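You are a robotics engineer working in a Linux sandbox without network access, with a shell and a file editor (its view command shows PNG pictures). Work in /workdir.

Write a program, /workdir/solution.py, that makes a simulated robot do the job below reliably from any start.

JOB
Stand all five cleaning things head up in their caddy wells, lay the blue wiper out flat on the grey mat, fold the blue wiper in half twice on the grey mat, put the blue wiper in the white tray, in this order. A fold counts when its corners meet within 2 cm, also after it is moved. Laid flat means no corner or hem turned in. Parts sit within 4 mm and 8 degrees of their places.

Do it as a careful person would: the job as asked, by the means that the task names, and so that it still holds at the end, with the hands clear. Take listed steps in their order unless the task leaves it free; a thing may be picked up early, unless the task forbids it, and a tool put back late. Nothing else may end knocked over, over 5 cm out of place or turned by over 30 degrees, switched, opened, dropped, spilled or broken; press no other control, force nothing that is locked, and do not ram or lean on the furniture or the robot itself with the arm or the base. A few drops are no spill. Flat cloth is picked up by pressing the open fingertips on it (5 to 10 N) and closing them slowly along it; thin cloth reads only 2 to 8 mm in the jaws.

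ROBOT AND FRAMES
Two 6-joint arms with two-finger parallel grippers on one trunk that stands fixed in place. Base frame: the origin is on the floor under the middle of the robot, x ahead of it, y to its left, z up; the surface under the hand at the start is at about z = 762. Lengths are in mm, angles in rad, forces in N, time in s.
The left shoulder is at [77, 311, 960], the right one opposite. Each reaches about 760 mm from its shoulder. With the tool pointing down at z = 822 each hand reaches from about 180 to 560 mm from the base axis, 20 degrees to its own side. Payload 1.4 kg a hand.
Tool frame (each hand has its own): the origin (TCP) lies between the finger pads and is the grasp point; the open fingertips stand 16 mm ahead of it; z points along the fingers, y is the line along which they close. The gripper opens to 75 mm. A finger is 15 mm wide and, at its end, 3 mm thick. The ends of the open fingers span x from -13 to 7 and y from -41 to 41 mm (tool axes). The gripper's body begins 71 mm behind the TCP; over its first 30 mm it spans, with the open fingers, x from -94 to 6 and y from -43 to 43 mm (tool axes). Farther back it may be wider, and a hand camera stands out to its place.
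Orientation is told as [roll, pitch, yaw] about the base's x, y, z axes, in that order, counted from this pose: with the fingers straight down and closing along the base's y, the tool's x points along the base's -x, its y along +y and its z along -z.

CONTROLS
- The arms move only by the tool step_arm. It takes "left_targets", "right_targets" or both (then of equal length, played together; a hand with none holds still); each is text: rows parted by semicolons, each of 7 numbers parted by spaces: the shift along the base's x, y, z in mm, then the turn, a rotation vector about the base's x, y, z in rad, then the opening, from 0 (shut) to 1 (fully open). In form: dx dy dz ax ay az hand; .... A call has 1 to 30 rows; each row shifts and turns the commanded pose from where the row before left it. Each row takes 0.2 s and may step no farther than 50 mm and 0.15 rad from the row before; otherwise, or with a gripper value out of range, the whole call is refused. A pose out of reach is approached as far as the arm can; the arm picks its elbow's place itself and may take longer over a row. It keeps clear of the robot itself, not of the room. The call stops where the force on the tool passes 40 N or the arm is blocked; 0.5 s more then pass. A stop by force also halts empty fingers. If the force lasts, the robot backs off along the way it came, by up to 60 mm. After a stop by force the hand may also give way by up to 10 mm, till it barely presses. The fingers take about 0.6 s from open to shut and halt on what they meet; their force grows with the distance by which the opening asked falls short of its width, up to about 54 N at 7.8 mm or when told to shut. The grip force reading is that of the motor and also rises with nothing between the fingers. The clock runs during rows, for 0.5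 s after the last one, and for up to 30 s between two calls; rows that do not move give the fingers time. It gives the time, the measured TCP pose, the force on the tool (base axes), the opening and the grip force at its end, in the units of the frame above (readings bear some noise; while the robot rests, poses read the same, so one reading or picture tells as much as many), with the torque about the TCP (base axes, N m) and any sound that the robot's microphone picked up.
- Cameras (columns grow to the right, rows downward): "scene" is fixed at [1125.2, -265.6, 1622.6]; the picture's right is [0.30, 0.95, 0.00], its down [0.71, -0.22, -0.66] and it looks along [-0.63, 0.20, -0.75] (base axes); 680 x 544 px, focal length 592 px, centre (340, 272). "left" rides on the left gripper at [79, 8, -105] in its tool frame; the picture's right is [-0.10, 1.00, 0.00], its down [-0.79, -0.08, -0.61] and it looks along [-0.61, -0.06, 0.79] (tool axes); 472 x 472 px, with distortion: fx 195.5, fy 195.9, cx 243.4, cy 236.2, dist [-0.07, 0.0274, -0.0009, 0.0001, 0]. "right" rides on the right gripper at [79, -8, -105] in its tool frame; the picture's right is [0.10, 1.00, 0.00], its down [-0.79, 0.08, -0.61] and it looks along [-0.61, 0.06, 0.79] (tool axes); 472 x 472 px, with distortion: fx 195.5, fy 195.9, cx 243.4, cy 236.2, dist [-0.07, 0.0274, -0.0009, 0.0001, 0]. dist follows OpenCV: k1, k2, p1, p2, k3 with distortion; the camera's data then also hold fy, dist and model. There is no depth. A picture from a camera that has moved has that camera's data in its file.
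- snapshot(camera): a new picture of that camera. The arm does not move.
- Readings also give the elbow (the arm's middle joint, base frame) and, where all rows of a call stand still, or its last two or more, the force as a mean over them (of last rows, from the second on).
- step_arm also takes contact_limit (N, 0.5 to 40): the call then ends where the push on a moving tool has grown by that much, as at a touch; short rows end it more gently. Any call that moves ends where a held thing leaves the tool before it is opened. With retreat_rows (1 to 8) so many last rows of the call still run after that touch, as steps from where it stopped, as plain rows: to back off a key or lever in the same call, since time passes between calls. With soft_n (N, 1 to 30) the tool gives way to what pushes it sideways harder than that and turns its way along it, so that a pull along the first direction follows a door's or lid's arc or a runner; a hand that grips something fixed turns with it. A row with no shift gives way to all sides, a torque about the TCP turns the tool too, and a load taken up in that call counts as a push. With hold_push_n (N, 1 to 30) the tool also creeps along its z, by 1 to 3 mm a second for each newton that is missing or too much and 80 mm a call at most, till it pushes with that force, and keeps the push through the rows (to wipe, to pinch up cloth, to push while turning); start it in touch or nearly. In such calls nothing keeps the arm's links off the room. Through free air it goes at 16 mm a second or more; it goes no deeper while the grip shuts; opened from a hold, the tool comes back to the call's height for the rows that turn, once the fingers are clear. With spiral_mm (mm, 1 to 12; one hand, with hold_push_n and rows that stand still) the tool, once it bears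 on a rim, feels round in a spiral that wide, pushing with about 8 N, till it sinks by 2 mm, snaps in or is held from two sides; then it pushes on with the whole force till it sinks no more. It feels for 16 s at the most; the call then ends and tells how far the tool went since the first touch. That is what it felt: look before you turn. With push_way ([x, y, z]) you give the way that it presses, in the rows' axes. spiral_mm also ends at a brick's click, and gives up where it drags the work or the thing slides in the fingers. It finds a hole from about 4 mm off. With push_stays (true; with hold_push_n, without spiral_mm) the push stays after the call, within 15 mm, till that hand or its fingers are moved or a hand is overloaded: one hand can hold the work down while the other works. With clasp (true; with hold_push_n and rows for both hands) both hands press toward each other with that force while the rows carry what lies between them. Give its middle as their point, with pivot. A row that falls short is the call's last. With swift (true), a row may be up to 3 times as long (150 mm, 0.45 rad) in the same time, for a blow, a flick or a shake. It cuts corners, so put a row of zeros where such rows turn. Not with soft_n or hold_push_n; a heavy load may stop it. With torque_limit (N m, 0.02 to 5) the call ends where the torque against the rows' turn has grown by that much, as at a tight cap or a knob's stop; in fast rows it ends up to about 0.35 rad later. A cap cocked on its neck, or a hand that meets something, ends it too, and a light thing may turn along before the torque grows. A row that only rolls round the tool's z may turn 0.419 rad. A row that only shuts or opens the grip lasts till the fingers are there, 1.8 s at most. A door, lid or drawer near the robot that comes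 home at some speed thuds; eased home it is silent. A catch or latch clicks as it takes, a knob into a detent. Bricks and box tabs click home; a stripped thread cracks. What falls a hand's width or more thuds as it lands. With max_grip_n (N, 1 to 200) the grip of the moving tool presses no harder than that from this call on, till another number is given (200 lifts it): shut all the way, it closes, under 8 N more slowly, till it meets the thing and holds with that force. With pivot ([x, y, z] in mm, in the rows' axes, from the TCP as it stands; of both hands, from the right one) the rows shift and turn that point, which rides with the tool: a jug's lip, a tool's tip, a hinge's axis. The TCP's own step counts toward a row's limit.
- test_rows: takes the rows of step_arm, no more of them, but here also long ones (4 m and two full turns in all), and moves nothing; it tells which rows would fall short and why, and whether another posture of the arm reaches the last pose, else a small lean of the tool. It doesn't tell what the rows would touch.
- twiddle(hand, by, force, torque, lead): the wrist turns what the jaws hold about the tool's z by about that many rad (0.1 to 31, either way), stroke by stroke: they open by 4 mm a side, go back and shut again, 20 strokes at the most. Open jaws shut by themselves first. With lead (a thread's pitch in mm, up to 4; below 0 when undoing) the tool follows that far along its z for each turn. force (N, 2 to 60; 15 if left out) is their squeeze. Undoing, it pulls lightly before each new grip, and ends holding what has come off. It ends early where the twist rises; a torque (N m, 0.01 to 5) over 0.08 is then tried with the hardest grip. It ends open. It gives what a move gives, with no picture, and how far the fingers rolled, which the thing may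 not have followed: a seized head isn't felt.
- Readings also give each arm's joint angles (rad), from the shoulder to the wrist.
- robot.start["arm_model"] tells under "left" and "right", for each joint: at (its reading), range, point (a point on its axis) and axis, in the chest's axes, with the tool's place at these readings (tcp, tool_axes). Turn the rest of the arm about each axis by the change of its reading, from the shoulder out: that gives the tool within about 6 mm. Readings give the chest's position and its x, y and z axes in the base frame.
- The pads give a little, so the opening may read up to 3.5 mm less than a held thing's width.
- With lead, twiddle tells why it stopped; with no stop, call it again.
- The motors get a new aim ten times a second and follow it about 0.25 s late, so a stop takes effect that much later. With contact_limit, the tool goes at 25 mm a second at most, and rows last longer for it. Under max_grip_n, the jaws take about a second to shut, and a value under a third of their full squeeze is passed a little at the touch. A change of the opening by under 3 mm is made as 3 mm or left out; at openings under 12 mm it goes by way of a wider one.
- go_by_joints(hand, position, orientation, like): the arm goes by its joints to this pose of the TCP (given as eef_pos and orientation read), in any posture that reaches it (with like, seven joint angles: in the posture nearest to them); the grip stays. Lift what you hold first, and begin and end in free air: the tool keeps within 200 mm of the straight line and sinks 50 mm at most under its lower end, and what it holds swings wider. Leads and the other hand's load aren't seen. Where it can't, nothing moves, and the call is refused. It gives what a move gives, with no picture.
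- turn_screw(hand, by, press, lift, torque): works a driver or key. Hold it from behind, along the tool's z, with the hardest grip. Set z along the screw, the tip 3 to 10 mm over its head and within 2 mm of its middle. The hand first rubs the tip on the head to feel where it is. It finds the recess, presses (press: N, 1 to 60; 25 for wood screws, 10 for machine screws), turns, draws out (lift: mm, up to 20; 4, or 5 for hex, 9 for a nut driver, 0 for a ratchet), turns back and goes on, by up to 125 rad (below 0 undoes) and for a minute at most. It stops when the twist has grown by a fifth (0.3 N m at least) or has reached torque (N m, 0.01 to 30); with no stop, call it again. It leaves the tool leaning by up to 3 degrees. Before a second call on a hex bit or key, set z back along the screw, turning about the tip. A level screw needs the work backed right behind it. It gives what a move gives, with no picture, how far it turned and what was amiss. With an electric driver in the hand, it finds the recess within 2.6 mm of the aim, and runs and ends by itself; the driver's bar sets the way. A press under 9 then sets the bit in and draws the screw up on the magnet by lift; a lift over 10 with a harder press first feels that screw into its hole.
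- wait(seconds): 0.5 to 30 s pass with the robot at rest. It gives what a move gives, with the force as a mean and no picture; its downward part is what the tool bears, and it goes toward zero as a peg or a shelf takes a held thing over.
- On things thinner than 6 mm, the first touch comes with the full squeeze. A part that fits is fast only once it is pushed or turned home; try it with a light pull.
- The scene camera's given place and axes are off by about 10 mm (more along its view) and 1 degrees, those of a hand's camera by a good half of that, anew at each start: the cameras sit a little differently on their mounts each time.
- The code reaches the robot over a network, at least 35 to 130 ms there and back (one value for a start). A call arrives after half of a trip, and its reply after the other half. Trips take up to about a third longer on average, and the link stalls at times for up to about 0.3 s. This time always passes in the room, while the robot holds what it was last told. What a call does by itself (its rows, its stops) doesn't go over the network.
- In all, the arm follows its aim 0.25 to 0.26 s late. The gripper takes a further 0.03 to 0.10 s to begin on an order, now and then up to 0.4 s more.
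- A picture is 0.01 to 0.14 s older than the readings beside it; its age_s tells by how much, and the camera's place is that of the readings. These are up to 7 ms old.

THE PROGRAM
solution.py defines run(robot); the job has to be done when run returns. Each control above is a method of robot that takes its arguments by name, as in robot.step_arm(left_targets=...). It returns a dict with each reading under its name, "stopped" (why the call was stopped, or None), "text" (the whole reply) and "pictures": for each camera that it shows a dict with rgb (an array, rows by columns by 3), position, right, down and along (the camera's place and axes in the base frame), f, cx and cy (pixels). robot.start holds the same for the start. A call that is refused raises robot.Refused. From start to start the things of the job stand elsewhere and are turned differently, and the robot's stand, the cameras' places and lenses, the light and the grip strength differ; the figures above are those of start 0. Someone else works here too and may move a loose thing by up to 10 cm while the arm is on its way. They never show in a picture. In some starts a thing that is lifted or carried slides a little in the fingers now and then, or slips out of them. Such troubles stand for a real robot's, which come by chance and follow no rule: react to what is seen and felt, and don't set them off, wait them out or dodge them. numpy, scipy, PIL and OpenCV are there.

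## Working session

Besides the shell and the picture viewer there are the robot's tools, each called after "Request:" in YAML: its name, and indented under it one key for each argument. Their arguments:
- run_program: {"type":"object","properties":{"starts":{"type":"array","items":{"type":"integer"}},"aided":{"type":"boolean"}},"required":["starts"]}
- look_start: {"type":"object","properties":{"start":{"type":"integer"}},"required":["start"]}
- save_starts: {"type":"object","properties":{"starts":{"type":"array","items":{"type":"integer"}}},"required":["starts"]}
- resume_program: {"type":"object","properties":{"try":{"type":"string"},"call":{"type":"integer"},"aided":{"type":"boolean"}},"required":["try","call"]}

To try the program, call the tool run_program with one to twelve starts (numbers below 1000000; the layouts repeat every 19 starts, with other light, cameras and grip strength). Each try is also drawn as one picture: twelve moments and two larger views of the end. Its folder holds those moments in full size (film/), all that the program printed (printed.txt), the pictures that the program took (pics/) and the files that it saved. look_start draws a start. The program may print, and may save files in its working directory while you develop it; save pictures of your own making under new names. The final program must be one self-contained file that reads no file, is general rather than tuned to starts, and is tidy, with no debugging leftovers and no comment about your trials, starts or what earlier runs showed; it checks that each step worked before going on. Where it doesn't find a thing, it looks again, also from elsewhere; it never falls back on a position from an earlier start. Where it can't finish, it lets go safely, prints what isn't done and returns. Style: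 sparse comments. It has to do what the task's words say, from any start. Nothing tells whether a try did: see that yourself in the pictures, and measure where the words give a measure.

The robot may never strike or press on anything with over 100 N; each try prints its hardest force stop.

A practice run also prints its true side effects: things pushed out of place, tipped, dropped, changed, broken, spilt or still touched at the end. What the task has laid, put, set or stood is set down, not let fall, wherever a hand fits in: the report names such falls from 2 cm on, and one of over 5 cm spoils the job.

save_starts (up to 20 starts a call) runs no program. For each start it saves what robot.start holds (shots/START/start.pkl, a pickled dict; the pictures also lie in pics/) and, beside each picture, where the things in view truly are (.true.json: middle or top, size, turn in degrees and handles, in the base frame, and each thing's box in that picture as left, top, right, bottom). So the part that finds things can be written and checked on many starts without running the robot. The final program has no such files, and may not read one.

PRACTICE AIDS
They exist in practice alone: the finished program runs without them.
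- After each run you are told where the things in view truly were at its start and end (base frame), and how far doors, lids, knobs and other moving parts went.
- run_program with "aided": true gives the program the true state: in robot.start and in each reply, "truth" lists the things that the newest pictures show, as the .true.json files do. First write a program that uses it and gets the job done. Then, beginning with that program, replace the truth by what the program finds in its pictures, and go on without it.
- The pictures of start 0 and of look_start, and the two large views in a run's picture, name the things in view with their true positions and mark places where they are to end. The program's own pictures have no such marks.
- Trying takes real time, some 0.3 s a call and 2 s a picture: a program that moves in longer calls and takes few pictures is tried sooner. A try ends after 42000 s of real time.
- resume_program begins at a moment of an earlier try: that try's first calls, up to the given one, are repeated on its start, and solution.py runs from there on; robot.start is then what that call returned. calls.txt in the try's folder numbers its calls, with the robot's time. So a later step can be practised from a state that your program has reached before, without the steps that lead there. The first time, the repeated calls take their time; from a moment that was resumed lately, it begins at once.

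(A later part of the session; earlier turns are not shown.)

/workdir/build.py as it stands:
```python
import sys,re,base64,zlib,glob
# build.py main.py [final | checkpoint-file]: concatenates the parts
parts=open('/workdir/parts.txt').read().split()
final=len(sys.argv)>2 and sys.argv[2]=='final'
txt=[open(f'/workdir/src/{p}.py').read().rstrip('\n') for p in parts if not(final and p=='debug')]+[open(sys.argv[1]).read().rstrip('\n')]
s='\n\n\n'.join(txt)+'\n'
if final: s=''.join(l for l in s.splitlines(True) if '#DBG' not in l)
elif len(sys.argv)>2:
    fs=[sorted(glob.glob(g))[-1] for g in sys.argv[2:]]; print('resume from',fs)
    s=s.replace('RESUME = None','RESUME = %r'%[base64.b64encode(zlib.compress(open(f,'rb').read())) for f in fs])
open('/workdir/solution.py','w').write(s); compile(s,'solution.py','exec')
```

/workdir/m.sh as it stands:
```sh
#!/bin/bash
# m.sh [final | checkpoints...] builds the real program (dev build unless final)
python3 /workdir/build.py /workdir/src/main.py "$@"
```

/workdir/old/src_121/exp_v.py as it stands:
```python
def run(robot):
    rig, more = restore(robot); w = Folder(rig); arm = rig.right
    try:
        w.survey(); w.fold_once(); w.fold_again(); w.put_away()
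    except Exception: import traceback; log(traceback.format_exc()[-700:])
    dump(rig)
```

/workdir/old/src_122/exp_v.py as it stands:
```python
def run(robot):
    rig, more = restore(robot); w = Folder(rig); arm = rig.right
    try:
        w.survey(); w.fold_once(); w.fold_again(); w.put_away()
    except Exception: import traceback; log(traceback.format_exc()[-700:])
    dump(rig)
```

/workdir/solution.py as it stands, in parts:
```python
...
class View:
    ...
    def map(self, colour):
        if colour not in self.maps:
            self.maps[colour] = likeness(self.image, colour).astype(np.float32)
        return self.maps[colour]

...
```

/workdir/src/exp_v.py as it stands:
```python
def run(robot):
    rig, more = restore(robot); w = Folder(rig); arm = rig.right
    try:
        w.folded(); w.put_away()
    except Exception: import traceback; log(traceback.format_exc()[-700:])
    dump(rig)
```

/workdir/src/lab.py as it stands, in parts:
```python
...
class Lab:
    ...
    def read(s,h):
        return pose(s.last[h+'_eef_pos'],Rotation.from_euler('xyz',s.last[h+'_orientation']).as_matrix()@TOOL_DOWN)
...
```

Request:
resume_program:
  try: "122_start118"
  call: 388
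  aided: true

```text
start 118: the program ran to its end; ended at 740 s after 35 calls; force stops 0; side effects: none; picture: runs/124_start118/film.png
truly, at the start (base frame, mm): cleaning caddy middle [582.0, 373.0, 778.0], turned -88.0 degrees; alcohol dispenser middle [486.0, 301.0, 806.0], turned -71.0 degrees; swab tube middle [471.0, 513.0, 803.0], turned -132.0 degrees; flux pen middle [312.0, 366.0, 767.0], turned -5.0 degrees; board brush middle [386.0, 375.0, 776.0], turned 0.0 degrees; cleaning gel bottle middle [721.0, 378.0, 804.0], turned -149.0 degrees; blue wiper middle [402.0, -250.0, 780.0], its own corners [[353.0, -205.0, 762.0], [352.0, -314.0, 782.0], [437.0, -320.0, 772.0], [475.0, -178.0, 761.0]], 25% lying open; grey mat top [505.0, 50.0, 762.0], turned -90.0 degrees; wiper tray top [668.0, -267.0, 764.0], turned -86.0 degrees
truly, at the end (base frame, mm): cleaning caddy middle [578.0, 373.0, 778.0], turned -88.0 degrees; alcohol dispenser middle [574.0, 448.0, 812.0], turned -26.0 degrees; swab tube middle [578.0, 397.0, 809.0], turned -25.0 degrees; flux pen middle [579.0, 358.0, 826.0], turned 74.0 degrees; board brush middle [579.0, 324.0, 830.0], turned 93.0 degrees; cleaning gel bottle middle [582.0, 287.0, 810.0], turned -132.0 degrees; blue wiper middle [658.0, -267.0, 767.0], its own corners [[733.0, -206.0, 765.0], [733.0, -208.0, 766.0], [731.0, -197.0, 766.0], [726.0, -198.0, 768.0]], 26% lying open; grey mat top [505.0, 50.0, 762.0], turned -90.0 degrees; wiper tray top [668.0, -267.0, 764.0], turned -86.0 degrees; white tray middle [668.0, -267.0, 772.0], turned -86.0 degrees
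```

```bash
cd /workdir; grep "NOTE\|PAIRS\|Error\|Trouble" runs/124_start118/dbg.txt | sed 's/ xy .*//' | cut -c1-150; W=420 python3 cv.py 4 380 124_118:394-430/under,shut,gate,down,packet; python3 build.py src/exp_v.py runs/122_start118/cp_0388_stage3.pkl 'runs/121_start102/cp_03*_stage3.pkl' 'runs/117_start82/cp_0437_stage3.pkl'
```

```text
[692 #393] PAIRS 2 [ 2. 12. 11. 10.  9.  3.]
[692 #393] NOTE misfit 6 2 [3. 1. 2. 4.] True
[708 #402] NOTE under [ 2.  -4.2  1.5] [-0.9  0.1  1.9]
[711 #406] NOTE clamp 8.4
[724 #411] NOTE over rim [-1. 46. 40.] [-74.8  10.8] [ 94.5 145.9] -11 -28 0.85 0.9
[738 #420] PAIRS 2 [ 2.  9. 11. 11. 12.  5.]
[738 #420] NOTE misfit 7 2 [4. 1. 2. 4.] False
[740 #423] NOTE in tray [-90.3 -79.1] [63.2 84.4]
resume from ['runs/122_start118/cp_0388_stage3.pkl', 'runs/121_start102/cp_0331_stage3.pkl', 'runs/117_start82/cp_0437_stage3.pkl']
```

View /workdir/v/a.png

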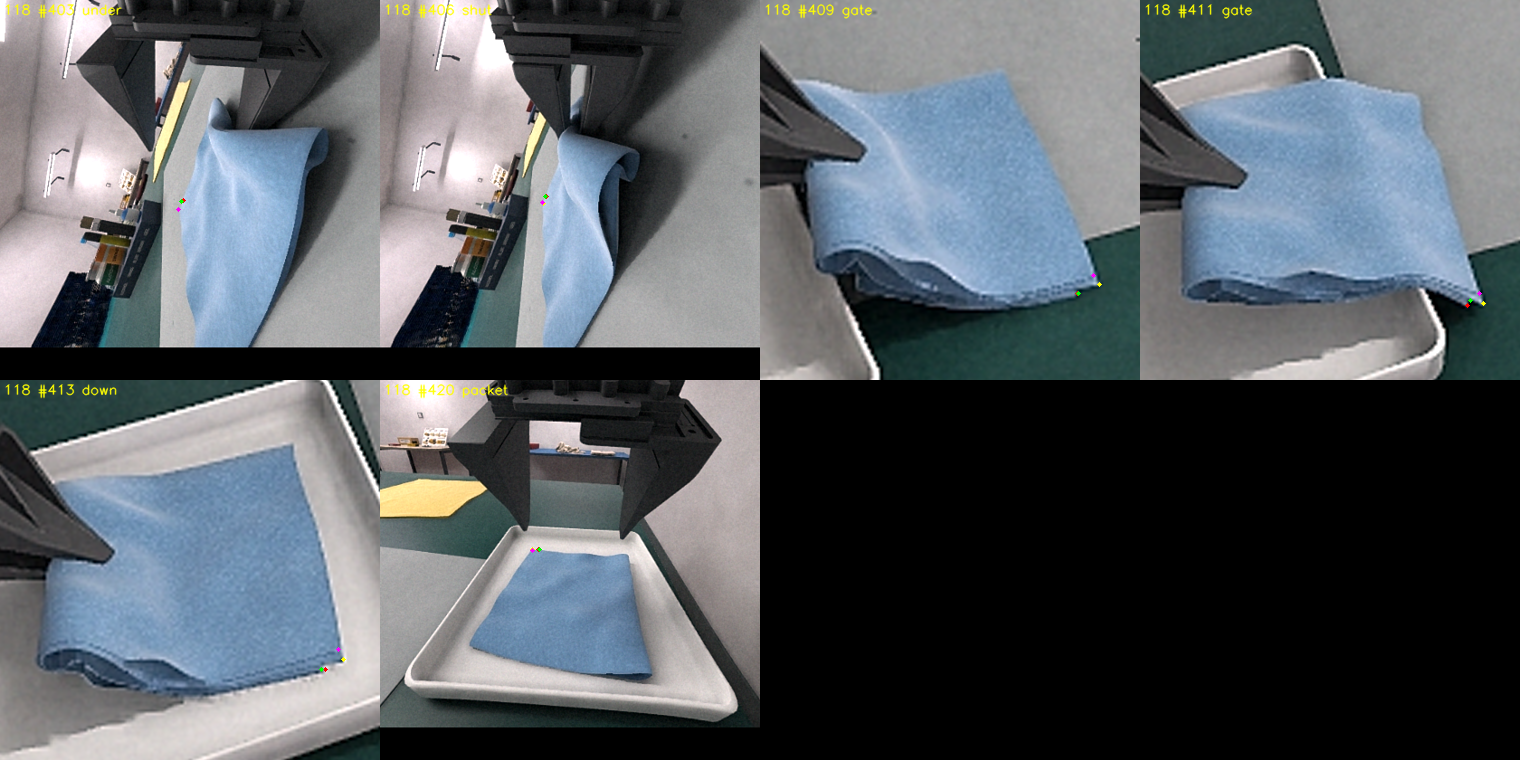

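Request:
resume_program:
  try: "117_start82"
  call: 437
  aided: true

```text
start 82: the program ran to its end; ended at 773 s after 34 calls; force stops 0; side effects: none; picture: runs/125_start82/film.png
truly, at the start (base frame, mm): cleaning caddy middle [584.0, 328.0, 778.0], turned 80.0 degrees; alcohol dispenser middle [381.0, 247.0, 806.0], turned -101.0 degrees; swab tube middle [445.0, 327.0, 803.0], turned 67.0 degrees; flux pen middle [197.0, 372.0, 768.0], turned -179.0 degrees; board brush middle [283.0, 325.0, 776.0], turned -1.0 degrees; cleaning gel bottle middle [290.0, 440.0, 804.0], turned 176.0 degrees; blue wiper middle [300.0, -296.0, 782.0], its own corners [[245.0, -243.0, 761.0], [271.0, -364.0, 768.0], [300.0, -360.0, 782.0], [360.0, -226.0, 760.0]], 27% lying open; grey mat top [405.0, 0.0, 762.0], turned -90.0 degrees; wiper tray top [564.0, -329.0, 764.0], turned -85.0 degrees
truly, at the end (base frame, mm): cleaning caddy middle [576.0, 331.0, 778.0], turned 83.0 degrees; alcohol dispenser middle [566.0, 256.0, 812.0], turned 87.0 degrees; swab tube middle [573.0, 308.0, 809.0], turned -30.0 degrees; flux pen middle [577.0, 346.0, 826.0], turned -153.0 degrees; board brush middle [581.0, 379.0, 830.0], turned 83.0 degrees; cleaning gel bottle middle [587.0, 417.0, 810.0], turned 109.0 degrees; blue wiper middle [560.0, -323.0, 770.0], its own corners [[621.0, -243.0, 765.0], [621.0, -246.0, 766.0], [619.0, -251.0, 767.0], [612.0, -256.0, 768.0]], 23% lying open; grey mat top [405.0, 0.0, 762.0], turned -90.0 degrees; wiper tray top [564.0, -329.0, 764.0], turned -85.0 degrees; white tray middle [564.0, -329.0, 772.0], turned -85.0 degrees
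```

Request:
resume_program:
  try: "121_start102"
  call: 331
  aided: true

```text
start 102: the program ran to its end; ended at 628 s after 34 calls; force stops 0; side effects: none; picture: runs/126_start102/film.png
truly, at the start (base frame, mm): cleaning caddy middle [527.0, 471.0, 778.0], turned -147.0 degrees; alcohol dispenser middle [405.0, 338.0, 806.0], turned -57.0 degrees; swab tube middle [371.0, 465.0, 803.0], turned -90.0 degrees; flux pen middle [244.0, 432.0, 777.0], turned 0.0 degrees; board brush middle [288.0, 425.0, 776.0], turned -3.0 degrees; cleaning gel bottle middle [229.0, 342.0, 804.0], turned -93.0 degrees; blue wiper middle [313.0, -239.0, 779.0], its own corners [[264.0, -199.0, 761.0], [279.0, -318.0, 770.0], [318.0, -296.0, 789.0], [380.0, -165.0, 761.0]], 27% lying open; grey mat top [405.0, 100.0, 762.0], turned -90.0 degrees; wiper tray top [618.0, -209.0, 764.0], turned -77.0 degrees; white tray middle [618.0, -209.0, 772.0], turned -77.0 degrees
truly, at the end (base frame, mm): cleaning caddy middle [526.0, 471.0, 778.0], turned -147.0 degrees; alcohol dispenser middle [589.0, 513.0, 812.0], turned -144.0 degrees; swab tube middle [546.0, 483.0, 809.0], turned -102.0 degrees; flux pen middle [514.0, 463.0, 826.0], turned 0.0 degrees; board brush middle [486.0, 444.0, 830.0], turned 32.0 degrees; cleaning gel bottle middle [454.0, 423.0, 810.0], turned -165.0 degrees; blue wiper middle [607.0, -199.0, 766.0], its own corners [[666.0, -120.0, 765.0], [666.0, -118.0, 766.0], [663.0, -117.0, 766.0], [660.0, -120.0, 769.0]], 27% lying open; grey mat top [405.0, 100.0, 762.0], turned -90.0 degrees; wiper tray top [618.0, -209.0, 764.0], turned -77.0 degrees; white tray middle [618.0, -209.0, 772.0], turned -77.0 degrees
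```

```bash
cd /workdir; for r in 125_start82 126_start102; do grep "NOTE\|PAIRS\|Error\|Trouble" runs/$r/dbg.txt | sed 's/ xy .*//' | cut -c1-150; done; W=420 python3 cv.py 5 320 125_82:440-480/under,shut,down,packet 126_102:334-380/under,shut,down,packet
```

```text
[730 #442] PAIRS 2 [ 2.  4. 11.  4. 12.  8.]
[730 #442] NOTE misfit 6 2 [2. 4. 4. 4.] True
[745 #450] NOTE under [ 4.9 -5.3  1.4] [-1.1 -1.7  3.7]
[748 #454] NOTE clamp 3.5
[758 #459] NOTE over rim [ 0. 48. 37.] [-71.8  31.9] [ 93.3 159.4] -11 -40 1.0 1.05
[771 #468] PAIRS 2 [ 3.  8. 16.  5. 14.  9.]
[771 #468] NOTE misfit 30 4 [3. 1. 3. 8.] False
[773 #471] NOTE in tray [-86.  -58.8] [78.  82.9]
    raise Trouble("the blue wiper doesn't lie folded in the tray")
<run_path>.Trouble: the blue wiper doesn't lie folded in the tray
[582 #336] PAIRS 2 [2. 5. 7. 4. 7. 5.]
[582 #336] NOTE misfit 6 2 [2. 3. 4. 2.] True
[598 #344] NOTE under [ 3.8 -4.9  0.5] [-1.5 -1.3  1.6]
[602 #348] NOTE clamp 2.7
[612 #353] NOTE over rim [ 3. 47. 42.] [-79.2  17. ] [ 91.1 134. ] -3 -15 1.0 1.05
[626 #362] PAIRS 2 [2. 4. 7. 3. 7. 5.]
[626 #362] NOTE misfit 7 2 [3. 3. 3. 3.] False
[628 #365] NOTE in tray [-84.2 -64.6] [62.5 84.9]
```

View /workdir/v/a.png

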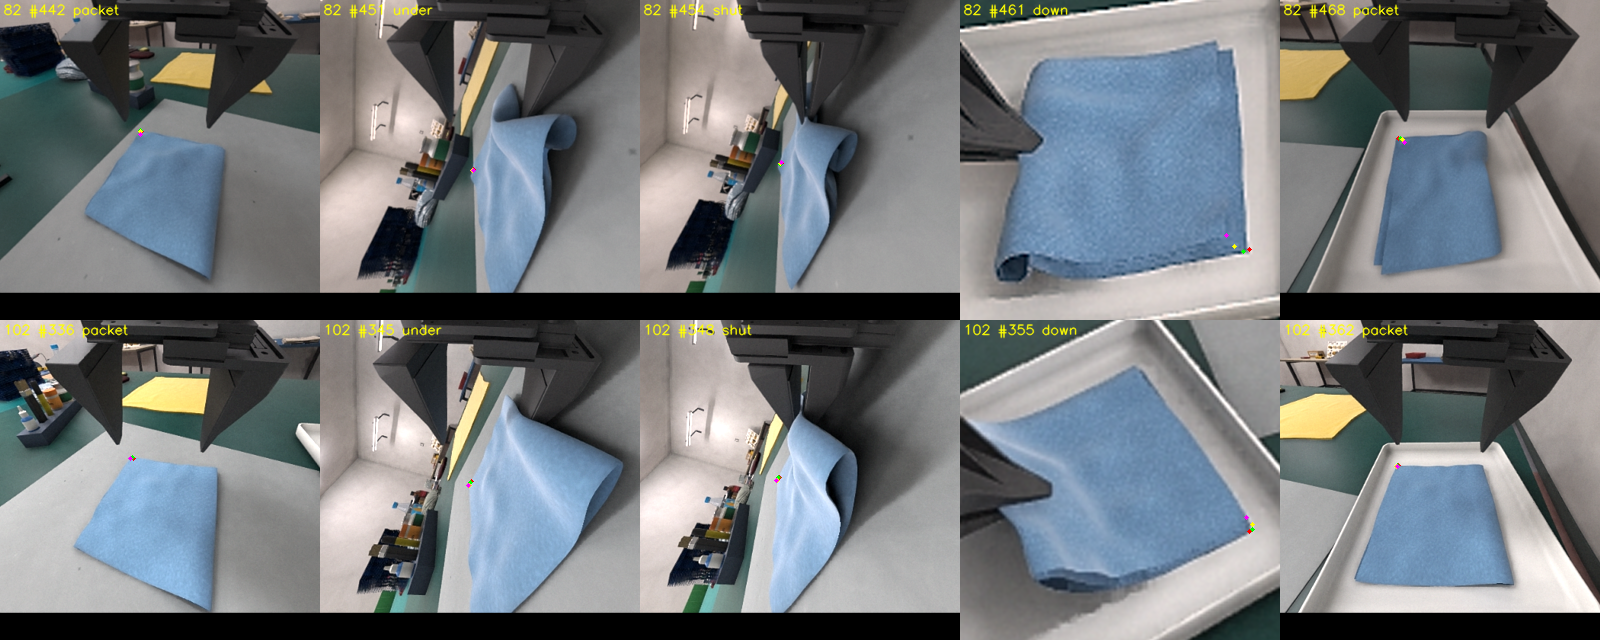

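```bash
cd /workdir; ./m.sh final && python3 - <<'E'
import ast,re,collections
s=open('solution.py').read(); t=ast.parse(s); print(len(s.splitlines()),'lines', max(map(len,s.splitlines())))
names=collections.Counter(re.findall(r'[A-Za-z_]\w*',s))
for n in ast.walk(t):
    if isinstance(n,(ast.FunctionDef,ast.ClassDef)) and names[n.name]<2: print('unused',n.name)
    if isinstance(n,ast.Name) and isinstance(n.ctx,ast.Store) and names[n.id]<2: print('unused var',n.id,n.lineno)
    if isinstance(n,ast.Attribute) and isinstance(n.ctx,ast.Store) and not any(isinstance(m,ast.Attribute) and m.attr==n.attr and isinstance(m.ctx,ast.Load) for m in ast.walk(t)): print('attr never read',n.attr,n.lineno)
calls=collections.defaultdict(list)
for n in ast.walk(t):
    if isinstance(n,ast.Call): calls[n.func.attr if isinstance(n.func,ast.Attribute) else getattr(n.func,'id','')].append(n)
for n in ast.walk(t):
    if isinstance(n,ast.FunctionDef) and n.name!='__init__':
        args=[a.arg for a in n.args.args if a.arg!='self']; d=len(n.args.defaults)
        for i,a in enumerate(args):
            if i>=len(args)-d and not any(len(c.args)>i or any(isinstance(x,ast.Starred) for x in c.args) or any(k.arg in (a,None) for k in c.keywords) for c in calls[n.name]): print('default never set',n.name,a)
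        loads={m.id for m in ast.walk(n) if isinstance(m,ast.Name) and isinstance(m.ctx,ast.Load)}
        for a in set(args)|{m.id for m in ast.walk(n) if isinstance(m,ast.Name) and isinstance(m.ctx,ast.Store)}:
            if a not in loads and a!='_': print('never read',n.name,a)
E
grep -n "swift\|hold_push_n\|soft_n\|contact_limit\|max_grip_n\|options" solution.py | cut -c1-170; python3 -m pyflakes solution.py 2>&1 | head
```

```text
2436 lines 158
unused on_level
attr never read squeeze 549
default never set wrap period
default never set shows border
default never set move openings
default never set joint_path speed
default never set look picture
default never set lay aside
never read fold_once stray
default never set close_view distance
775:    def play(self, paths, openings=None, **options):
789:            parts = max(steps_for(before[arm], commands[arm][k], 147 if options.get("swift") else 49) for arm in paths)
797:            self.note(self.robot.step_arm(**text, **options))
803:                if stopped or "hold_push_n" in options or "soft_n" in options:
821:    def move(self, goals, speed=40, openings=None, **options):
822:        return self.play(self.plan(goals, speed), openings, **options)
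830:    def allows(self, paths, margin=6, **options):
831:        return all(arm.reaches(path, 0.02).all() for arm, path in paths.items()) and self.clearance(paths, **options).min() > margin
872:    def grip(self, openings, rows=1, **options):
875:        return self.play(still, ramps, **options)
1362:        rig.grip({arm: 0.0}, 3, max_grip_n=SQUEEZE[name])
1494:        rig.grip({arm: min(1.0, (max(arm.gap, width_in(shape, move.grasp)) + 8) / 75)}, max_grip_n=200)
1517:                    rig.move({arm: goal}, 5, contact_limit=12)
1695:        options = [[(cost, arm, poses) for cost, poses in self.stances(arm, pinch, (yaws or {}).get(arm), spare)] for arm, pinch in pinches.items()]
1697:        for choice in sorted(itertools.product(*options), key=lambda choice: sum(option[0] for option in choice)):
1786:    def first_allowed(self, options, square=False, margin=10):
1788:        for goals in options:
python3.13: No module named pyflakes
```

```bash
cd /workdir && cat src/stow.py
```

```text
def upright_of(T):
    """The pose of a round thing with its spin taken out."""
    axis = T[:3, 2]
    across = unit(np.cross(Y, axis) if axis[2] > 0.7 else np.cross(Z, axis))
    return pose(T[:3, 3], np.c_[across, np.cross(axis, across), axis])


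class Stower:
    """Finds the cleaning things and stands them in their wells with the left hand."""

    LOOKS = ((330, 480, 990, -0.9, 0.1), (300, 300, 1000, 0, 0), (330, 150, 990, 0.9, 0.1), (490, 360, 970, 0.2, 0.4))
    MORE_LOOKS = ((420, 560, 960, 0.3, 0.3), (590, 300, 950, 0, 0.7), (480, 80, 960, 0.3, 0.4), (300, 60, 980, -0.6, 0.1))

    def __init__(self, rig):
        self.rig, self.arm, self.solids = rig, rig.left, rig.solids
        self.held = self.taken = None

    def others(self, name):
        return [body for other, body in self.solids.items() if other not in (name, "rest", "tray")]

    def locate_caddy(self, views, *more):
        """Finds the caddy, or corrects its pose and that of the things in it."""
        old, others = self.solids.get("caddy"), self.others("caddy") + list(more)
        body = old and refitted(views, old, others, 0.6)
        if not old or body.share < 0.6:
            left = FIELD[..., 1] > self.rig.mat.pose[1, 3] - 100
            boxes = likely_boxes(views, "slate", CADDY_HALF, TABLE + CADDY_TOP, np.arange(36) * np.pi / 36, left)
            boxes = [T for box in boxes for T in spun(box, FLIPS) if not old or T[:3, 0] @ old.pose[:3, 0] > 0]
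            body = fitted(views, CADDY, boxes + [body.pose] if old else boxes, others, (10, 7, 4, 2, 2))
        compare(self.rig, "caddy", "caddy", body, body and old and (body.pose - old.pose)[:3, 3])  #DBG
        if not body or body.share < 0.4 or body.found < 30:
            return False
        for name in filter(self.seated, SHAPES):
            self.solids[name].pose = body.pose @ inv(old.pose) @ self.solids[name].pose
        self.solids["caddy"] = body
        return True

    def locate(self, views, name):
        """Looks for a thing where it was last seen, and else all over these pictures."""
        shape, others, old = SHAPES[name], self.others(name), self.solids.pop(name, None)
        known = refitted(views, old or Body(shape, seat(self.solids["caddy"], name)), others, 0.4)
        bodies = [known] * int(known.share > 0.22 and known.support > 0.22)
        stowed = bodies and norm(known.pose[:3, 3] - seat(self.solids["caddy"], name)[:3, 3]) < 6
        if min(known.share, known.support) < (0.3 if stowed else 0.5):
            body = fitted(views, shape, likely_poses(views, name), others)
            bodies += [body] * bool(body and body.share > 0.38 and body.support > 0.35 and body.found > 35)
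        compare(self.rig, "locate", name, max(bodies, key=merit) if bodies else known, "" if bodies else "LOST")  #DBG
        if bodies:
            self.note(name, max(bodies, key=merit))
        return bool(bodies)

    def note(self, name, body):
        if body.shape.round:
            body.pose = upright_of(body.pose)
        self.solids[name] = body
        if name == "board brush" and abs(body.pose[2, 2]) < 0.1 and abs(body.pose[2, 3] - TABLE - RAIL - 5) < 4:
            rest = pose(level(apply(body.pose, 56 * Z)) + TABLE * Z, rot(bearing(np.cross(Z, body.pose[:3, 2])) * Z))
            self.solids.setdefault("rest", Body(REST, rest @ pose(-19 * X)))

    def survey(self):
        rig, arm, views = self.rig, self.arm, []
        STATE["tag"] = "find"  #DBG
        for looks in (self.LOOKS, self.MORE_LOOKS):
            for x, y, z, yaw, lean in looks:
                rig.travel(arm, leaned(arm, tool_pose((x, y, z), yaw, lean, yaw))[0], 1.0)
                views.append(rig.learn(arm) if len(arm.sightings) < 12 else rig.look(arm.side))
            views.append(rig.look("scene"))
            if self.locate_caddy(views) and all([self.locate(views, name) for name in SHAPES]):
                return
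        if "caddy" not in self.solids:
            raise Trouble("the caddy isn't in sight")

    def seated(self, name):
        if name not in self.solids:
            return False
        off = inv(seat(self.solids["caddy"], name)) @ self.solids[name].pose
        return norm(off[:2, 3] + 45 * off[:2, 2]) < 5 and abs(off[2, 3]) < 5 and off[2, 2] > 0.98

    def confirm(self, views, name, surveyed):
        """Corrects a thing's pose by these pictures, which tell little about how far off a standing thing is."""
        body = refitted(views, self.solids[name], self.others(name), 0.5)
        newest = fitted(views[-1:], body.shape, [body.pose], self.others(name), (3, 2))
        if body.share < 0.3 or newest.found < 0.2 * newest.due - 3 or min(body.support, newest.support) < 0.2:
            raise Trouble(f"the {name} isn't where it was seen")
        change, sight = (body.pose - surveyed)[:3, 3], unit(body.pose[:3, 3] - views[-1].eye)
        if surveyed[2, 2] > 0.7 and norm(change) < 12:
            body.pose = shifted(body.pose, (np.clip(change @ sight, -2.5, 2.5) - change @ sight) * sight)
        compare(self.rig, "confirm", name, body, "%.2f %.0f/%.0f" % (newest.support, newest.found, newest.due))  #DBG
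        self.note(name, body)

    def descend(self, goal, heights, point=TIP):
        """Comes down in steps, each aimed beyond its goal by what the arm trailed in the one before; gives the last lag."""
        arm = self.arm
        lag = lambda: np.clip(apply(arm.aim, point) - apply(arm.pose, point), -12, 12)
        for height in heights:
            step = shifted(goal, height * Z)
            if not self.rig.move({arm: shifted(step, lag())}, 5) and norm(apply(arm.pose, point) - apply(step, point)) > 7:
                raise Trouble("the left hand was stopped")
        return lag()

    def take(self, move):
        rig, arm, name, shape = self.rig, self.arm, move.name, SHAPES[move.name]
        goal = lambda: self.solids[name].pose @ move.spin @ move.grasp
        surveyed = self.solids[name].pose
        width, top = width_in(shape, move.grasp), apply(surveyed, shape.length * Z)[2]
        centres, radii = arm.balls(goal())
        near = max(top + 18 - tip_of(goal())[2], 40)
        STATE["tag"] = "hover"  #DBG
        high = TABLE + 140 - (centres[:-12, 2] - radii[:-12]).min()
        rig.travel(arm, leaned(arm, shifted(goal(), max(high, near + 20) * Z))[0], min(1.0, (width + WIDER) / 75))
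        views = [rig.look(arm.side)]
        self.confirm(views, name, surveyed)
        rig.move({arm: leaned(arm, shifted(goal(), near * Z), margin=0.03)}, 20)
        views.append(rig.look(arm.side))
        self.confirm(views, name, surveyed)
        if not rig.allows({arm: [goal(), shifted(goal(), 20 * Z)]}, -3, skip=[name, "rest"]):
            raise Trouble(f"there is no room to take the {name}")
        self.descend(goal(), (near - 12, 14, 5, 0))
        log("at", arm.tip - tip_of(goal()), arm.force)  #DBG
        rig.grip({arm: 0.0}, 3, max_grip_n=SQUEEZE[name])
        log("gap", arm.gap - width, arm.squeeze)  #DBG
        if abs(arm.gap - width + 1.5) > 4.5:
            raise Trouble(f"the fingers missed the {name}")
        # The jaws centre the thing and set it square to them.
        off = twist_between(np.eye(4), inv(arm.pose) @ goal()) * vec(1, 0, 1, 0, 1, 0)
        self.hold(self.solids.pop(name).shape, nudged(np.eye(4), off) @ inv(move.grasp))
        self.taken = arm.pose
        self.rise(70)

    def hold(self, shape, held):
        balls = filling(shape)
        self.held, self.arm.load = held, np.c_[apply(held, balls[:, :3]), balls[:, 3]]

    def check_hold(self, move):
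        if self.arm.gap < 3:
            raise Trouble(f"the {move.name} has slipped out of the fingers")

    def in_hand(self, view, name):
        """Two fits of the held thing: where it was, and where it is if it fits much better slid down or swung round."""
        arm = self.arm

        def fit(slide, shift, turn, reaches):
            T, lever = arm.pose @ self.held @ pose(-slide * Z), np.kron(np.eye(2), arm.pose[:3, :3])
            lever[:3, 3:] = np.cross(arm.pose[:3, :3].T, T[:3, 3] - arm.tip).T
            body = Body(SHAPES[name], T, lever @ spread_of((shift, 0.7, shift), (0.7, turn, 0.7)) @ lever.T)
            align([view], [body], reaches, self.others(name))
            return body

        near = fit(0, 1.2, 1.5, (5, 3, 2, 2))
        if near.share > 0.72:
            return near, near
        far = max((fit(slide, 5, 12, (24, 16, 10, 6, 3, 2)[first:]) for slide in range(0, 50, 9) for first in (0, 3)), key=lambda body: body.found)
        return near, far if far.share > 0.36 and far.found > 1.25 * near.found + 3 else near

    def sight(self, move):
        """Measures in one picture how the thing sits in the hand and where its well is."""
        view, foot = self.rig.look(self.arm.side), lambda thing: apply(inv(self.arm.pose), thing.pose[:3, 3])
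        near, thing = self.in_hand(view, move.name)
        if norm(foot(thing) - foot(near)) > 8:
            # What lies behind the thing can pass for its foot, so a slide has to show from higher up as well.
            slid = foot(thing)
            self.rise(20)
            view = self.rig.look(self.arm.side)
            near, thing = self.in_hand(view, move.name)
            log("NOTE slid", (slid - foot(near)).round(), (foot(thing) - foot(near)).round())  #DBG
            thing = thing if norm(foot(thing) - slid) < 9 else near
        compare(self.rig, "sight0", move.name, thing, apply(inv(self.arm.pose), thing.pose[:3, 3]) - self.held[:3, 3], "due %.0f" % thing.due)  #DBG
        if thing.found < 0.15 * thing.due - 3:
            raise Trouble(f"the {move.name} doesn't sit in the hand as it should")
        self.taken = None
        self.hold(thing.shape, inv(self.arm.pose) @ thing.pose)
        if move.home and not self.locate_caddy([view], thing):
            raise Trouble("the caddy isn't where it was seen")

    def goal(self, move):
        return self.solids["caddy"].pose @ move.place @ inv(self.held)

    def bring(self, move):
        """Brings the thing over its place; gives the move, planned anew if the thing or the caddy has shifted too far."""
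        rig, arm = self.rig, self.arm
        # At first there is room for a thing that has slid down on the way.
        for height in (48, 25, 25, 25, 25)[int(norm(level(self.goal(move)[:3, 3] - arm.pose[:3, 3])) < 20):]:
            before = self.goal(move)
            STATE["tag"] = "sight"  #DBG
            rig.travel(arm, leaned(arm, shifted(before, (DEPTH + height) * Z), margin=0.04)[0])
            self.check_hold(move)
            self.sight(move)
            if not rig.allows({arm: [self.goal(move), shifted(self.goal(move), (DEPTH + 15) * Z)]}, -2, skip=["caddy"]):
                move = self.replan(move.name, move.home)
            elif height == 25 and norm(twist_between(before, self.goal(move)) * vec(1, 1, 1, 100, 100, 100)) < 5:
                return move
        raise Trouble(f"the hand can't bring the {move.name} to its place")

    def replan(self, name, home):
        stands = SHAPES[name].length < 100
        for targets in [None] if home else [free_places(self.rig, name, standing) for standing in (stands, not stands)]:
            move = Ways(self.rig, name, np.eye(4)[None], targets, grasp=inv(self.held)).best()
            if np.isfinite(move.cost):
                return move
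        raise Trouble(f"the hand can't bring the {name} to its place")

    def enter(self, move, attempt):
        """Dips one edge of the foot into the well, draws it against the wall and rights the thing, pressing lightly."""
        rig, arm, shape, foot = self.rig, self.arm, SHAPES[move.name], self.held[:3, 3]
        mouth = shifted(self.goal(move) @ self.held, DEPTH * Z + 1.8 * np.sqrt(attempt) * heading(2.4 * attempt))
        radius = norm(shape.sections[0][2])
        angle = 0.8 / np.sqrt(radius)

        def tilted(way, part, ahead, up, force=np.zeros(3)):
            return arm.pushing(nudged(mouth, np.r_[ahead * way + up * Z, part * angle * np.cross(Z, way)]) @ inv(self.held), force, foot)

        def ease(way):
            path = np.array([tilted(way, 1, -3, 15), tilted(way, 1, 0, -1, 1.5 * way - 2 * Z)])
            space = min(arm.chain.margin(arm.joints_for(path)).min() * 80, rig.clearance({arm: path}, skip=["caddy"]).min(), 6)
            return space - abs(abs(way @ path[0, :3, 1]) - attempt % 3 / 2) + 2 * min(arm.joints_for(path[0])[2], 1)

        way = max((heading(bearing(mouth[:3, 0]) + k * np.pi / 4) for k in range(1, 9, 1 if shape.round else 2)), key=ease)
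        while angle > 0.1 and ease(way) < 2:
            angle *= 0.8
        lag = self.descend(tilted(way, 1, -3, radius * angle), (14, 8, 5, 3), foot)
        log("rim", apply(arm.pose, foot) - apply(tilted(way, 1, -3, radius * angle + 3), foot), "way", way, "%.1f ease %.1f angle %.2f" % (way @ arm.pose[:3, 1], ease(way), angle))  #DBG
        stops = [tilted(way, 1, -3, 0, -Z), tilted(way, 1, 0, -1, 1.5 * way - 2 * Z), tilted(way, 0.3, 0, -2, way - 3 * Z), tilted(way, 0, 0, -3, -2.5 * Z)]
        rig.move({arm: [shifted(T, lag) for T in stops]}, 6)
        log("in", apply(arm.pose, foot) - mouth[:3, 3], arm.force)  #DBG
        return apply(arm.pose, foot)[2] < mouth[2, 3] - 6

    def set_down(self, move):
        rig, arm = self.rig, self.arm
        for attempt in range(9):
            move = self.bring(move)
            goal, foot = self.goal(move), self.held[:3, 3]
            short = lambda: apply(arm.pose, foot)[2] - apply(goal, foot)[2]
            if not move.home:
                self.descend(goal, (DEPTH, 16), foot)
                place = nudged(goal @ self.held, twist_between(arm.pose, arm.aim) * vec(0, 0, 0, 1, 1, 0))
                self.descend(place @ inv(self.held), (8, 3, -1, -3), foot)
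                log("stood", np.degrees(twist_between(arm.pose, goal)[3:]))  #DBG
            elif self.enter(move, attempt):
                goal = shifted(goal, level(apply(arm.pose, foot) - apply(goal, foot)) / 2)
                rig.move({arm: [goal, arm.pushing(shifted(goal, -3 * Z), -2 * Z, foot)]}, 6)
                if short() > 3:
                    log("WIGGLE", short())  #DBG
                    rocked = [nudged(goal, np.r_[-3 * Z + 4 * heading(k * np.pi / 2) * (k < 6), 0, 0, 0]) for k in range(7)]
                    rig.move({arm: [arm.pushing(T, -4 * Z, foot) for T in rocked]}, 6)
            log("home", apply(arm.pose, foot) - apply(self.goal(move), foot), arm.force)  #DBG
            self.check_hold(move)
            if short() < min(12 + 6 * attempt, 23) or not move.home:
                return self.release(move, self.goal(move) @ self.held)
            # A foot that meets the caddy too soon has slid down, or is farther from the camera than it seemed.
            early, sight = short() - DEPTH, foot - arm.mount[:3, 3]
            if early > 7:
                self.hold(SHAPES[move.name], self.held @ pose(-early * Z))
            elif early > 2:
                self.hold(SHAPES[move.name], shifted(self.held, -0.7 * early * sight / (arm.pose[2, :3] @ sight)))
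            self.rise(max(25 - early, 25))
        raise Trouble(f"the {move.name} doesn't go into its well")

    def release(self, move, place):
        rig, arm, shape = self.rig, self.arm, SHAPES[move.name]
        rig.move({arm: arm.pose}, 6)
        rig.grip({arm: min(1.0, (max(arm.gap, width_in(shape, move.grasp)) + 8) / 75)}, max_grip_n=200)
        self.note(move.name, Body(shape, place))
        self.held, arm.load = None, np.zeros((0, 4))
        self.rise(max(apply(place, shape.length * Z)[2] + 20 - arm.tip[2], 40))

    def rise(self, height):
        start = self.arm.pose
        self.rig.play({self.arm: leaned(self.arm, between(start, shifted(start, height * Z), 6), margin=0.03)})

    def let_go(self, move):
        """Sets the thing down on the mat, or where it was taken if its hold is unknown, and draws the hand clear."""
        rig, arm = self.rig, self.arm
        if self.held is not None and arm.gap > 3:
            self.rise(35)
            with suppress(Trouble):
                return self.set_down(self.replan(move.name, False))
        if self.held is not None and arm.gap > 3:
            log("LAST RESORT", why())  #DBG
            low = np.min(apply(arm.pose, arm.load[:, :3])[:, 2] - arm.load[:, 3]) - MAT_TOP
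            goals = [shifted(arm.pose, level(T[:3, 3] - arm.tip) - low * Z) for T in free_places(rig, move.name, True)[::24]]
            goals = [goal for goal in goals if rig.allows({arm: [goal, shifted(goal, 60 * Z)]})]
            for goal in goals[:1] if self.taken is None else [self.taken]:
                with suppress(Trouble):
                    rig.travel(arm, shifted(goal, 60 * Z))
                    rig.move({arm: goal}, 5, contact_limit=12)
        if self.held is not None:
            self.release(move, arm.pose @ self.held)
        elif arm.opening < 0.1:
            self.release(move, self.solids[move.name].pose)

    def stow_all(self):
        """Gives the names of the things that aren't in their wells at the end."""
        failed, idle, unseated = [], 0, lambda: [name for name in SHAPES if not self.seated(name)]
        for left in range(18, -1, -1):
            self.survey()
            checkpoint(self.rig, "found")  #DBG
            if not unseated() or not left or idle == 2:
                break
            idle += 1
            while names := [name for name in unseated() if name in self.solids]:
                move = plan_moves(self.rig, names, failed)[0]
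                log("MOVE", move.name, move.home, "cost %.1f lean %.1f h%.0f" % (move.cost, np.arctan2(-move.grasp[2, 0], -move.grasp[2, 2]), tip_of(move.grasp)[2]), 'up %.0f' % move.place[2, 2])  #DBG
                if np.isinf(move.cost):
                    break
                idle = 0
                try:
                    self.take(move)
                    self.set_down(move)
                except Trouble as trouble:
                    log("TROUBLE", trouble, why()); STATE["tag"] = "trouble"; self.rig.look("left"); self.rig.look("scene")  #DBG
                    failed.append(move)
                    self.let_go(move)
                    break
                checkpoint(self.rig, "stowed")  #DBG
                if not move.home:
                    break
        return unseated()
```

```bash
cd /workdir && grep -n "def on_level" -A5 src/*.py; grep -n "squeeze" src/arm.py; grep -n "def wrap" -A2 src/geom.py; grep -n "def shows" -A6 src/cam.py; grep -n "square" src/cloth.py src/space.py src/arm.py src/folds.py | cut -c1-170; grep -n "openings\|rig.move(.*, *[0-9]*, *{" src/stow.py src/folds.py | head
```

```text
src/cam.py:72:    def on_level(self, pixels, z):
src/cam.py-73-        rays = self.rays(pixels)
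src/cam.py-74-        return self.eye + rays * (z - self.eye[2]) / np.minimum(rays[..., 2:], -1e-3)
src/cam.py-75-
src/cam.py-76-    def sample(self, pixels, image=None):
src/cam.py-77-        image = self.image if image is None else image
47:        self.force, self.gap, self.squeeze = get("contact_force"), float(get("finger_gap")), float(get("finger_force"))
37:def wrap(angle, period=2 * np.pi):
38-    return (angle + period / 2) % period - period / 2
39-
85:    def shows(self, pixels, border=3):
86-        inside = ((pixels[..., 0] > border) & (pixels[..., 0] < self.width - 1 - border)
87-                  & (pixels[..., 1] > border) & (pixels[..., 1] < self.height - 1 - border))
88-        return inside & (self.sample(pixels, self.covered) < 0.5)
89-
90-    def map(self, colour):
91-        if colour not in self.maps:
src/cloth.py:131:    def route(self, goals, speed=20, square=False, starts=None):
src/cloth.py:132:        return {arm: leaned(arm, path, square) for arm, path in self.rig.plan(goals, speed, starts).items()}
src/cloth.py:134:    def carry(self, goals, speed=20, square=False):
src/cloth.py:135:        paths = self.route(goals, speed, square)
src/cloth.py:149:    def first_allowed(self, options, square=False, margin=10):
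src/cloth.py:152:            if self.rig.allows(self.route(goals, 45, square, {arm: poses[0] for arm, poses in goals.items()}), margin):
src/cloth.py:191:    def tighten(self, expected, square=False):
src/cloth.py:195:            self.carry({arm: shifted(arm.aim, way * arm.sign * 8) for arm in self.holds}, square=square)
src/cloth.py:312:    def lay(self, way, yaws, square, aside=(0, 0)):
src/cloth.py:321:        rise = self.first_allowed(({arm: [arm.aim, shifted(arm.aim, 50 * Z), *path] for arm, path in rise.items()} for rise in rises), square, 0)
src/cloth.py:322:        self.carry(rise, 25, square)
src/cloth.py:323:        span = self.tighten(SIDE - 82, square)
src/cloth.py:328:                                   for drag in (100, 80, 60) for dx, dy in shifts), square, 5)
src/cloth.py:329:        self.carry(lays, 20, square)
src/cloth.py:517:    def lay_square(self, limit):
src/cloth.py:561:        self.lay_square(6)
src/cloth.py:578:                elif lays > 4 or sheet.area < (0.4 if self.doubled else 0.75) * SIDE ** 2 or not self.lay_square(2.6):
src/space.py:4:    squares = (a ** 2).sum(-1)[..., None] + (b ** 2).sum(-1)[..., None, :] - 2 * a @ np.swapaxes(b, -1, -2)
src/space.py:5:    return (np.sqrt(np.maximum(squares, 0)) - ra[:, None] - rb).min((-1, -2))
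src/space.py:39:def leaned(arm, path, square=False, margin=0.1):
src/space.py:40:    """The poses, leaned outward no more than the arm's reach asks; if square, only about the line of the fingertips."""
src/space.py:43:    axes = -path[:, :3, 1] if square else np.cross(unit(level(tips - arm.chain.base)), Z)
src/arm.py:146:        fit = optimize.least_squares(misses, first, loss="soft_l1", f_scale=2.5, max_nfev=15)
```

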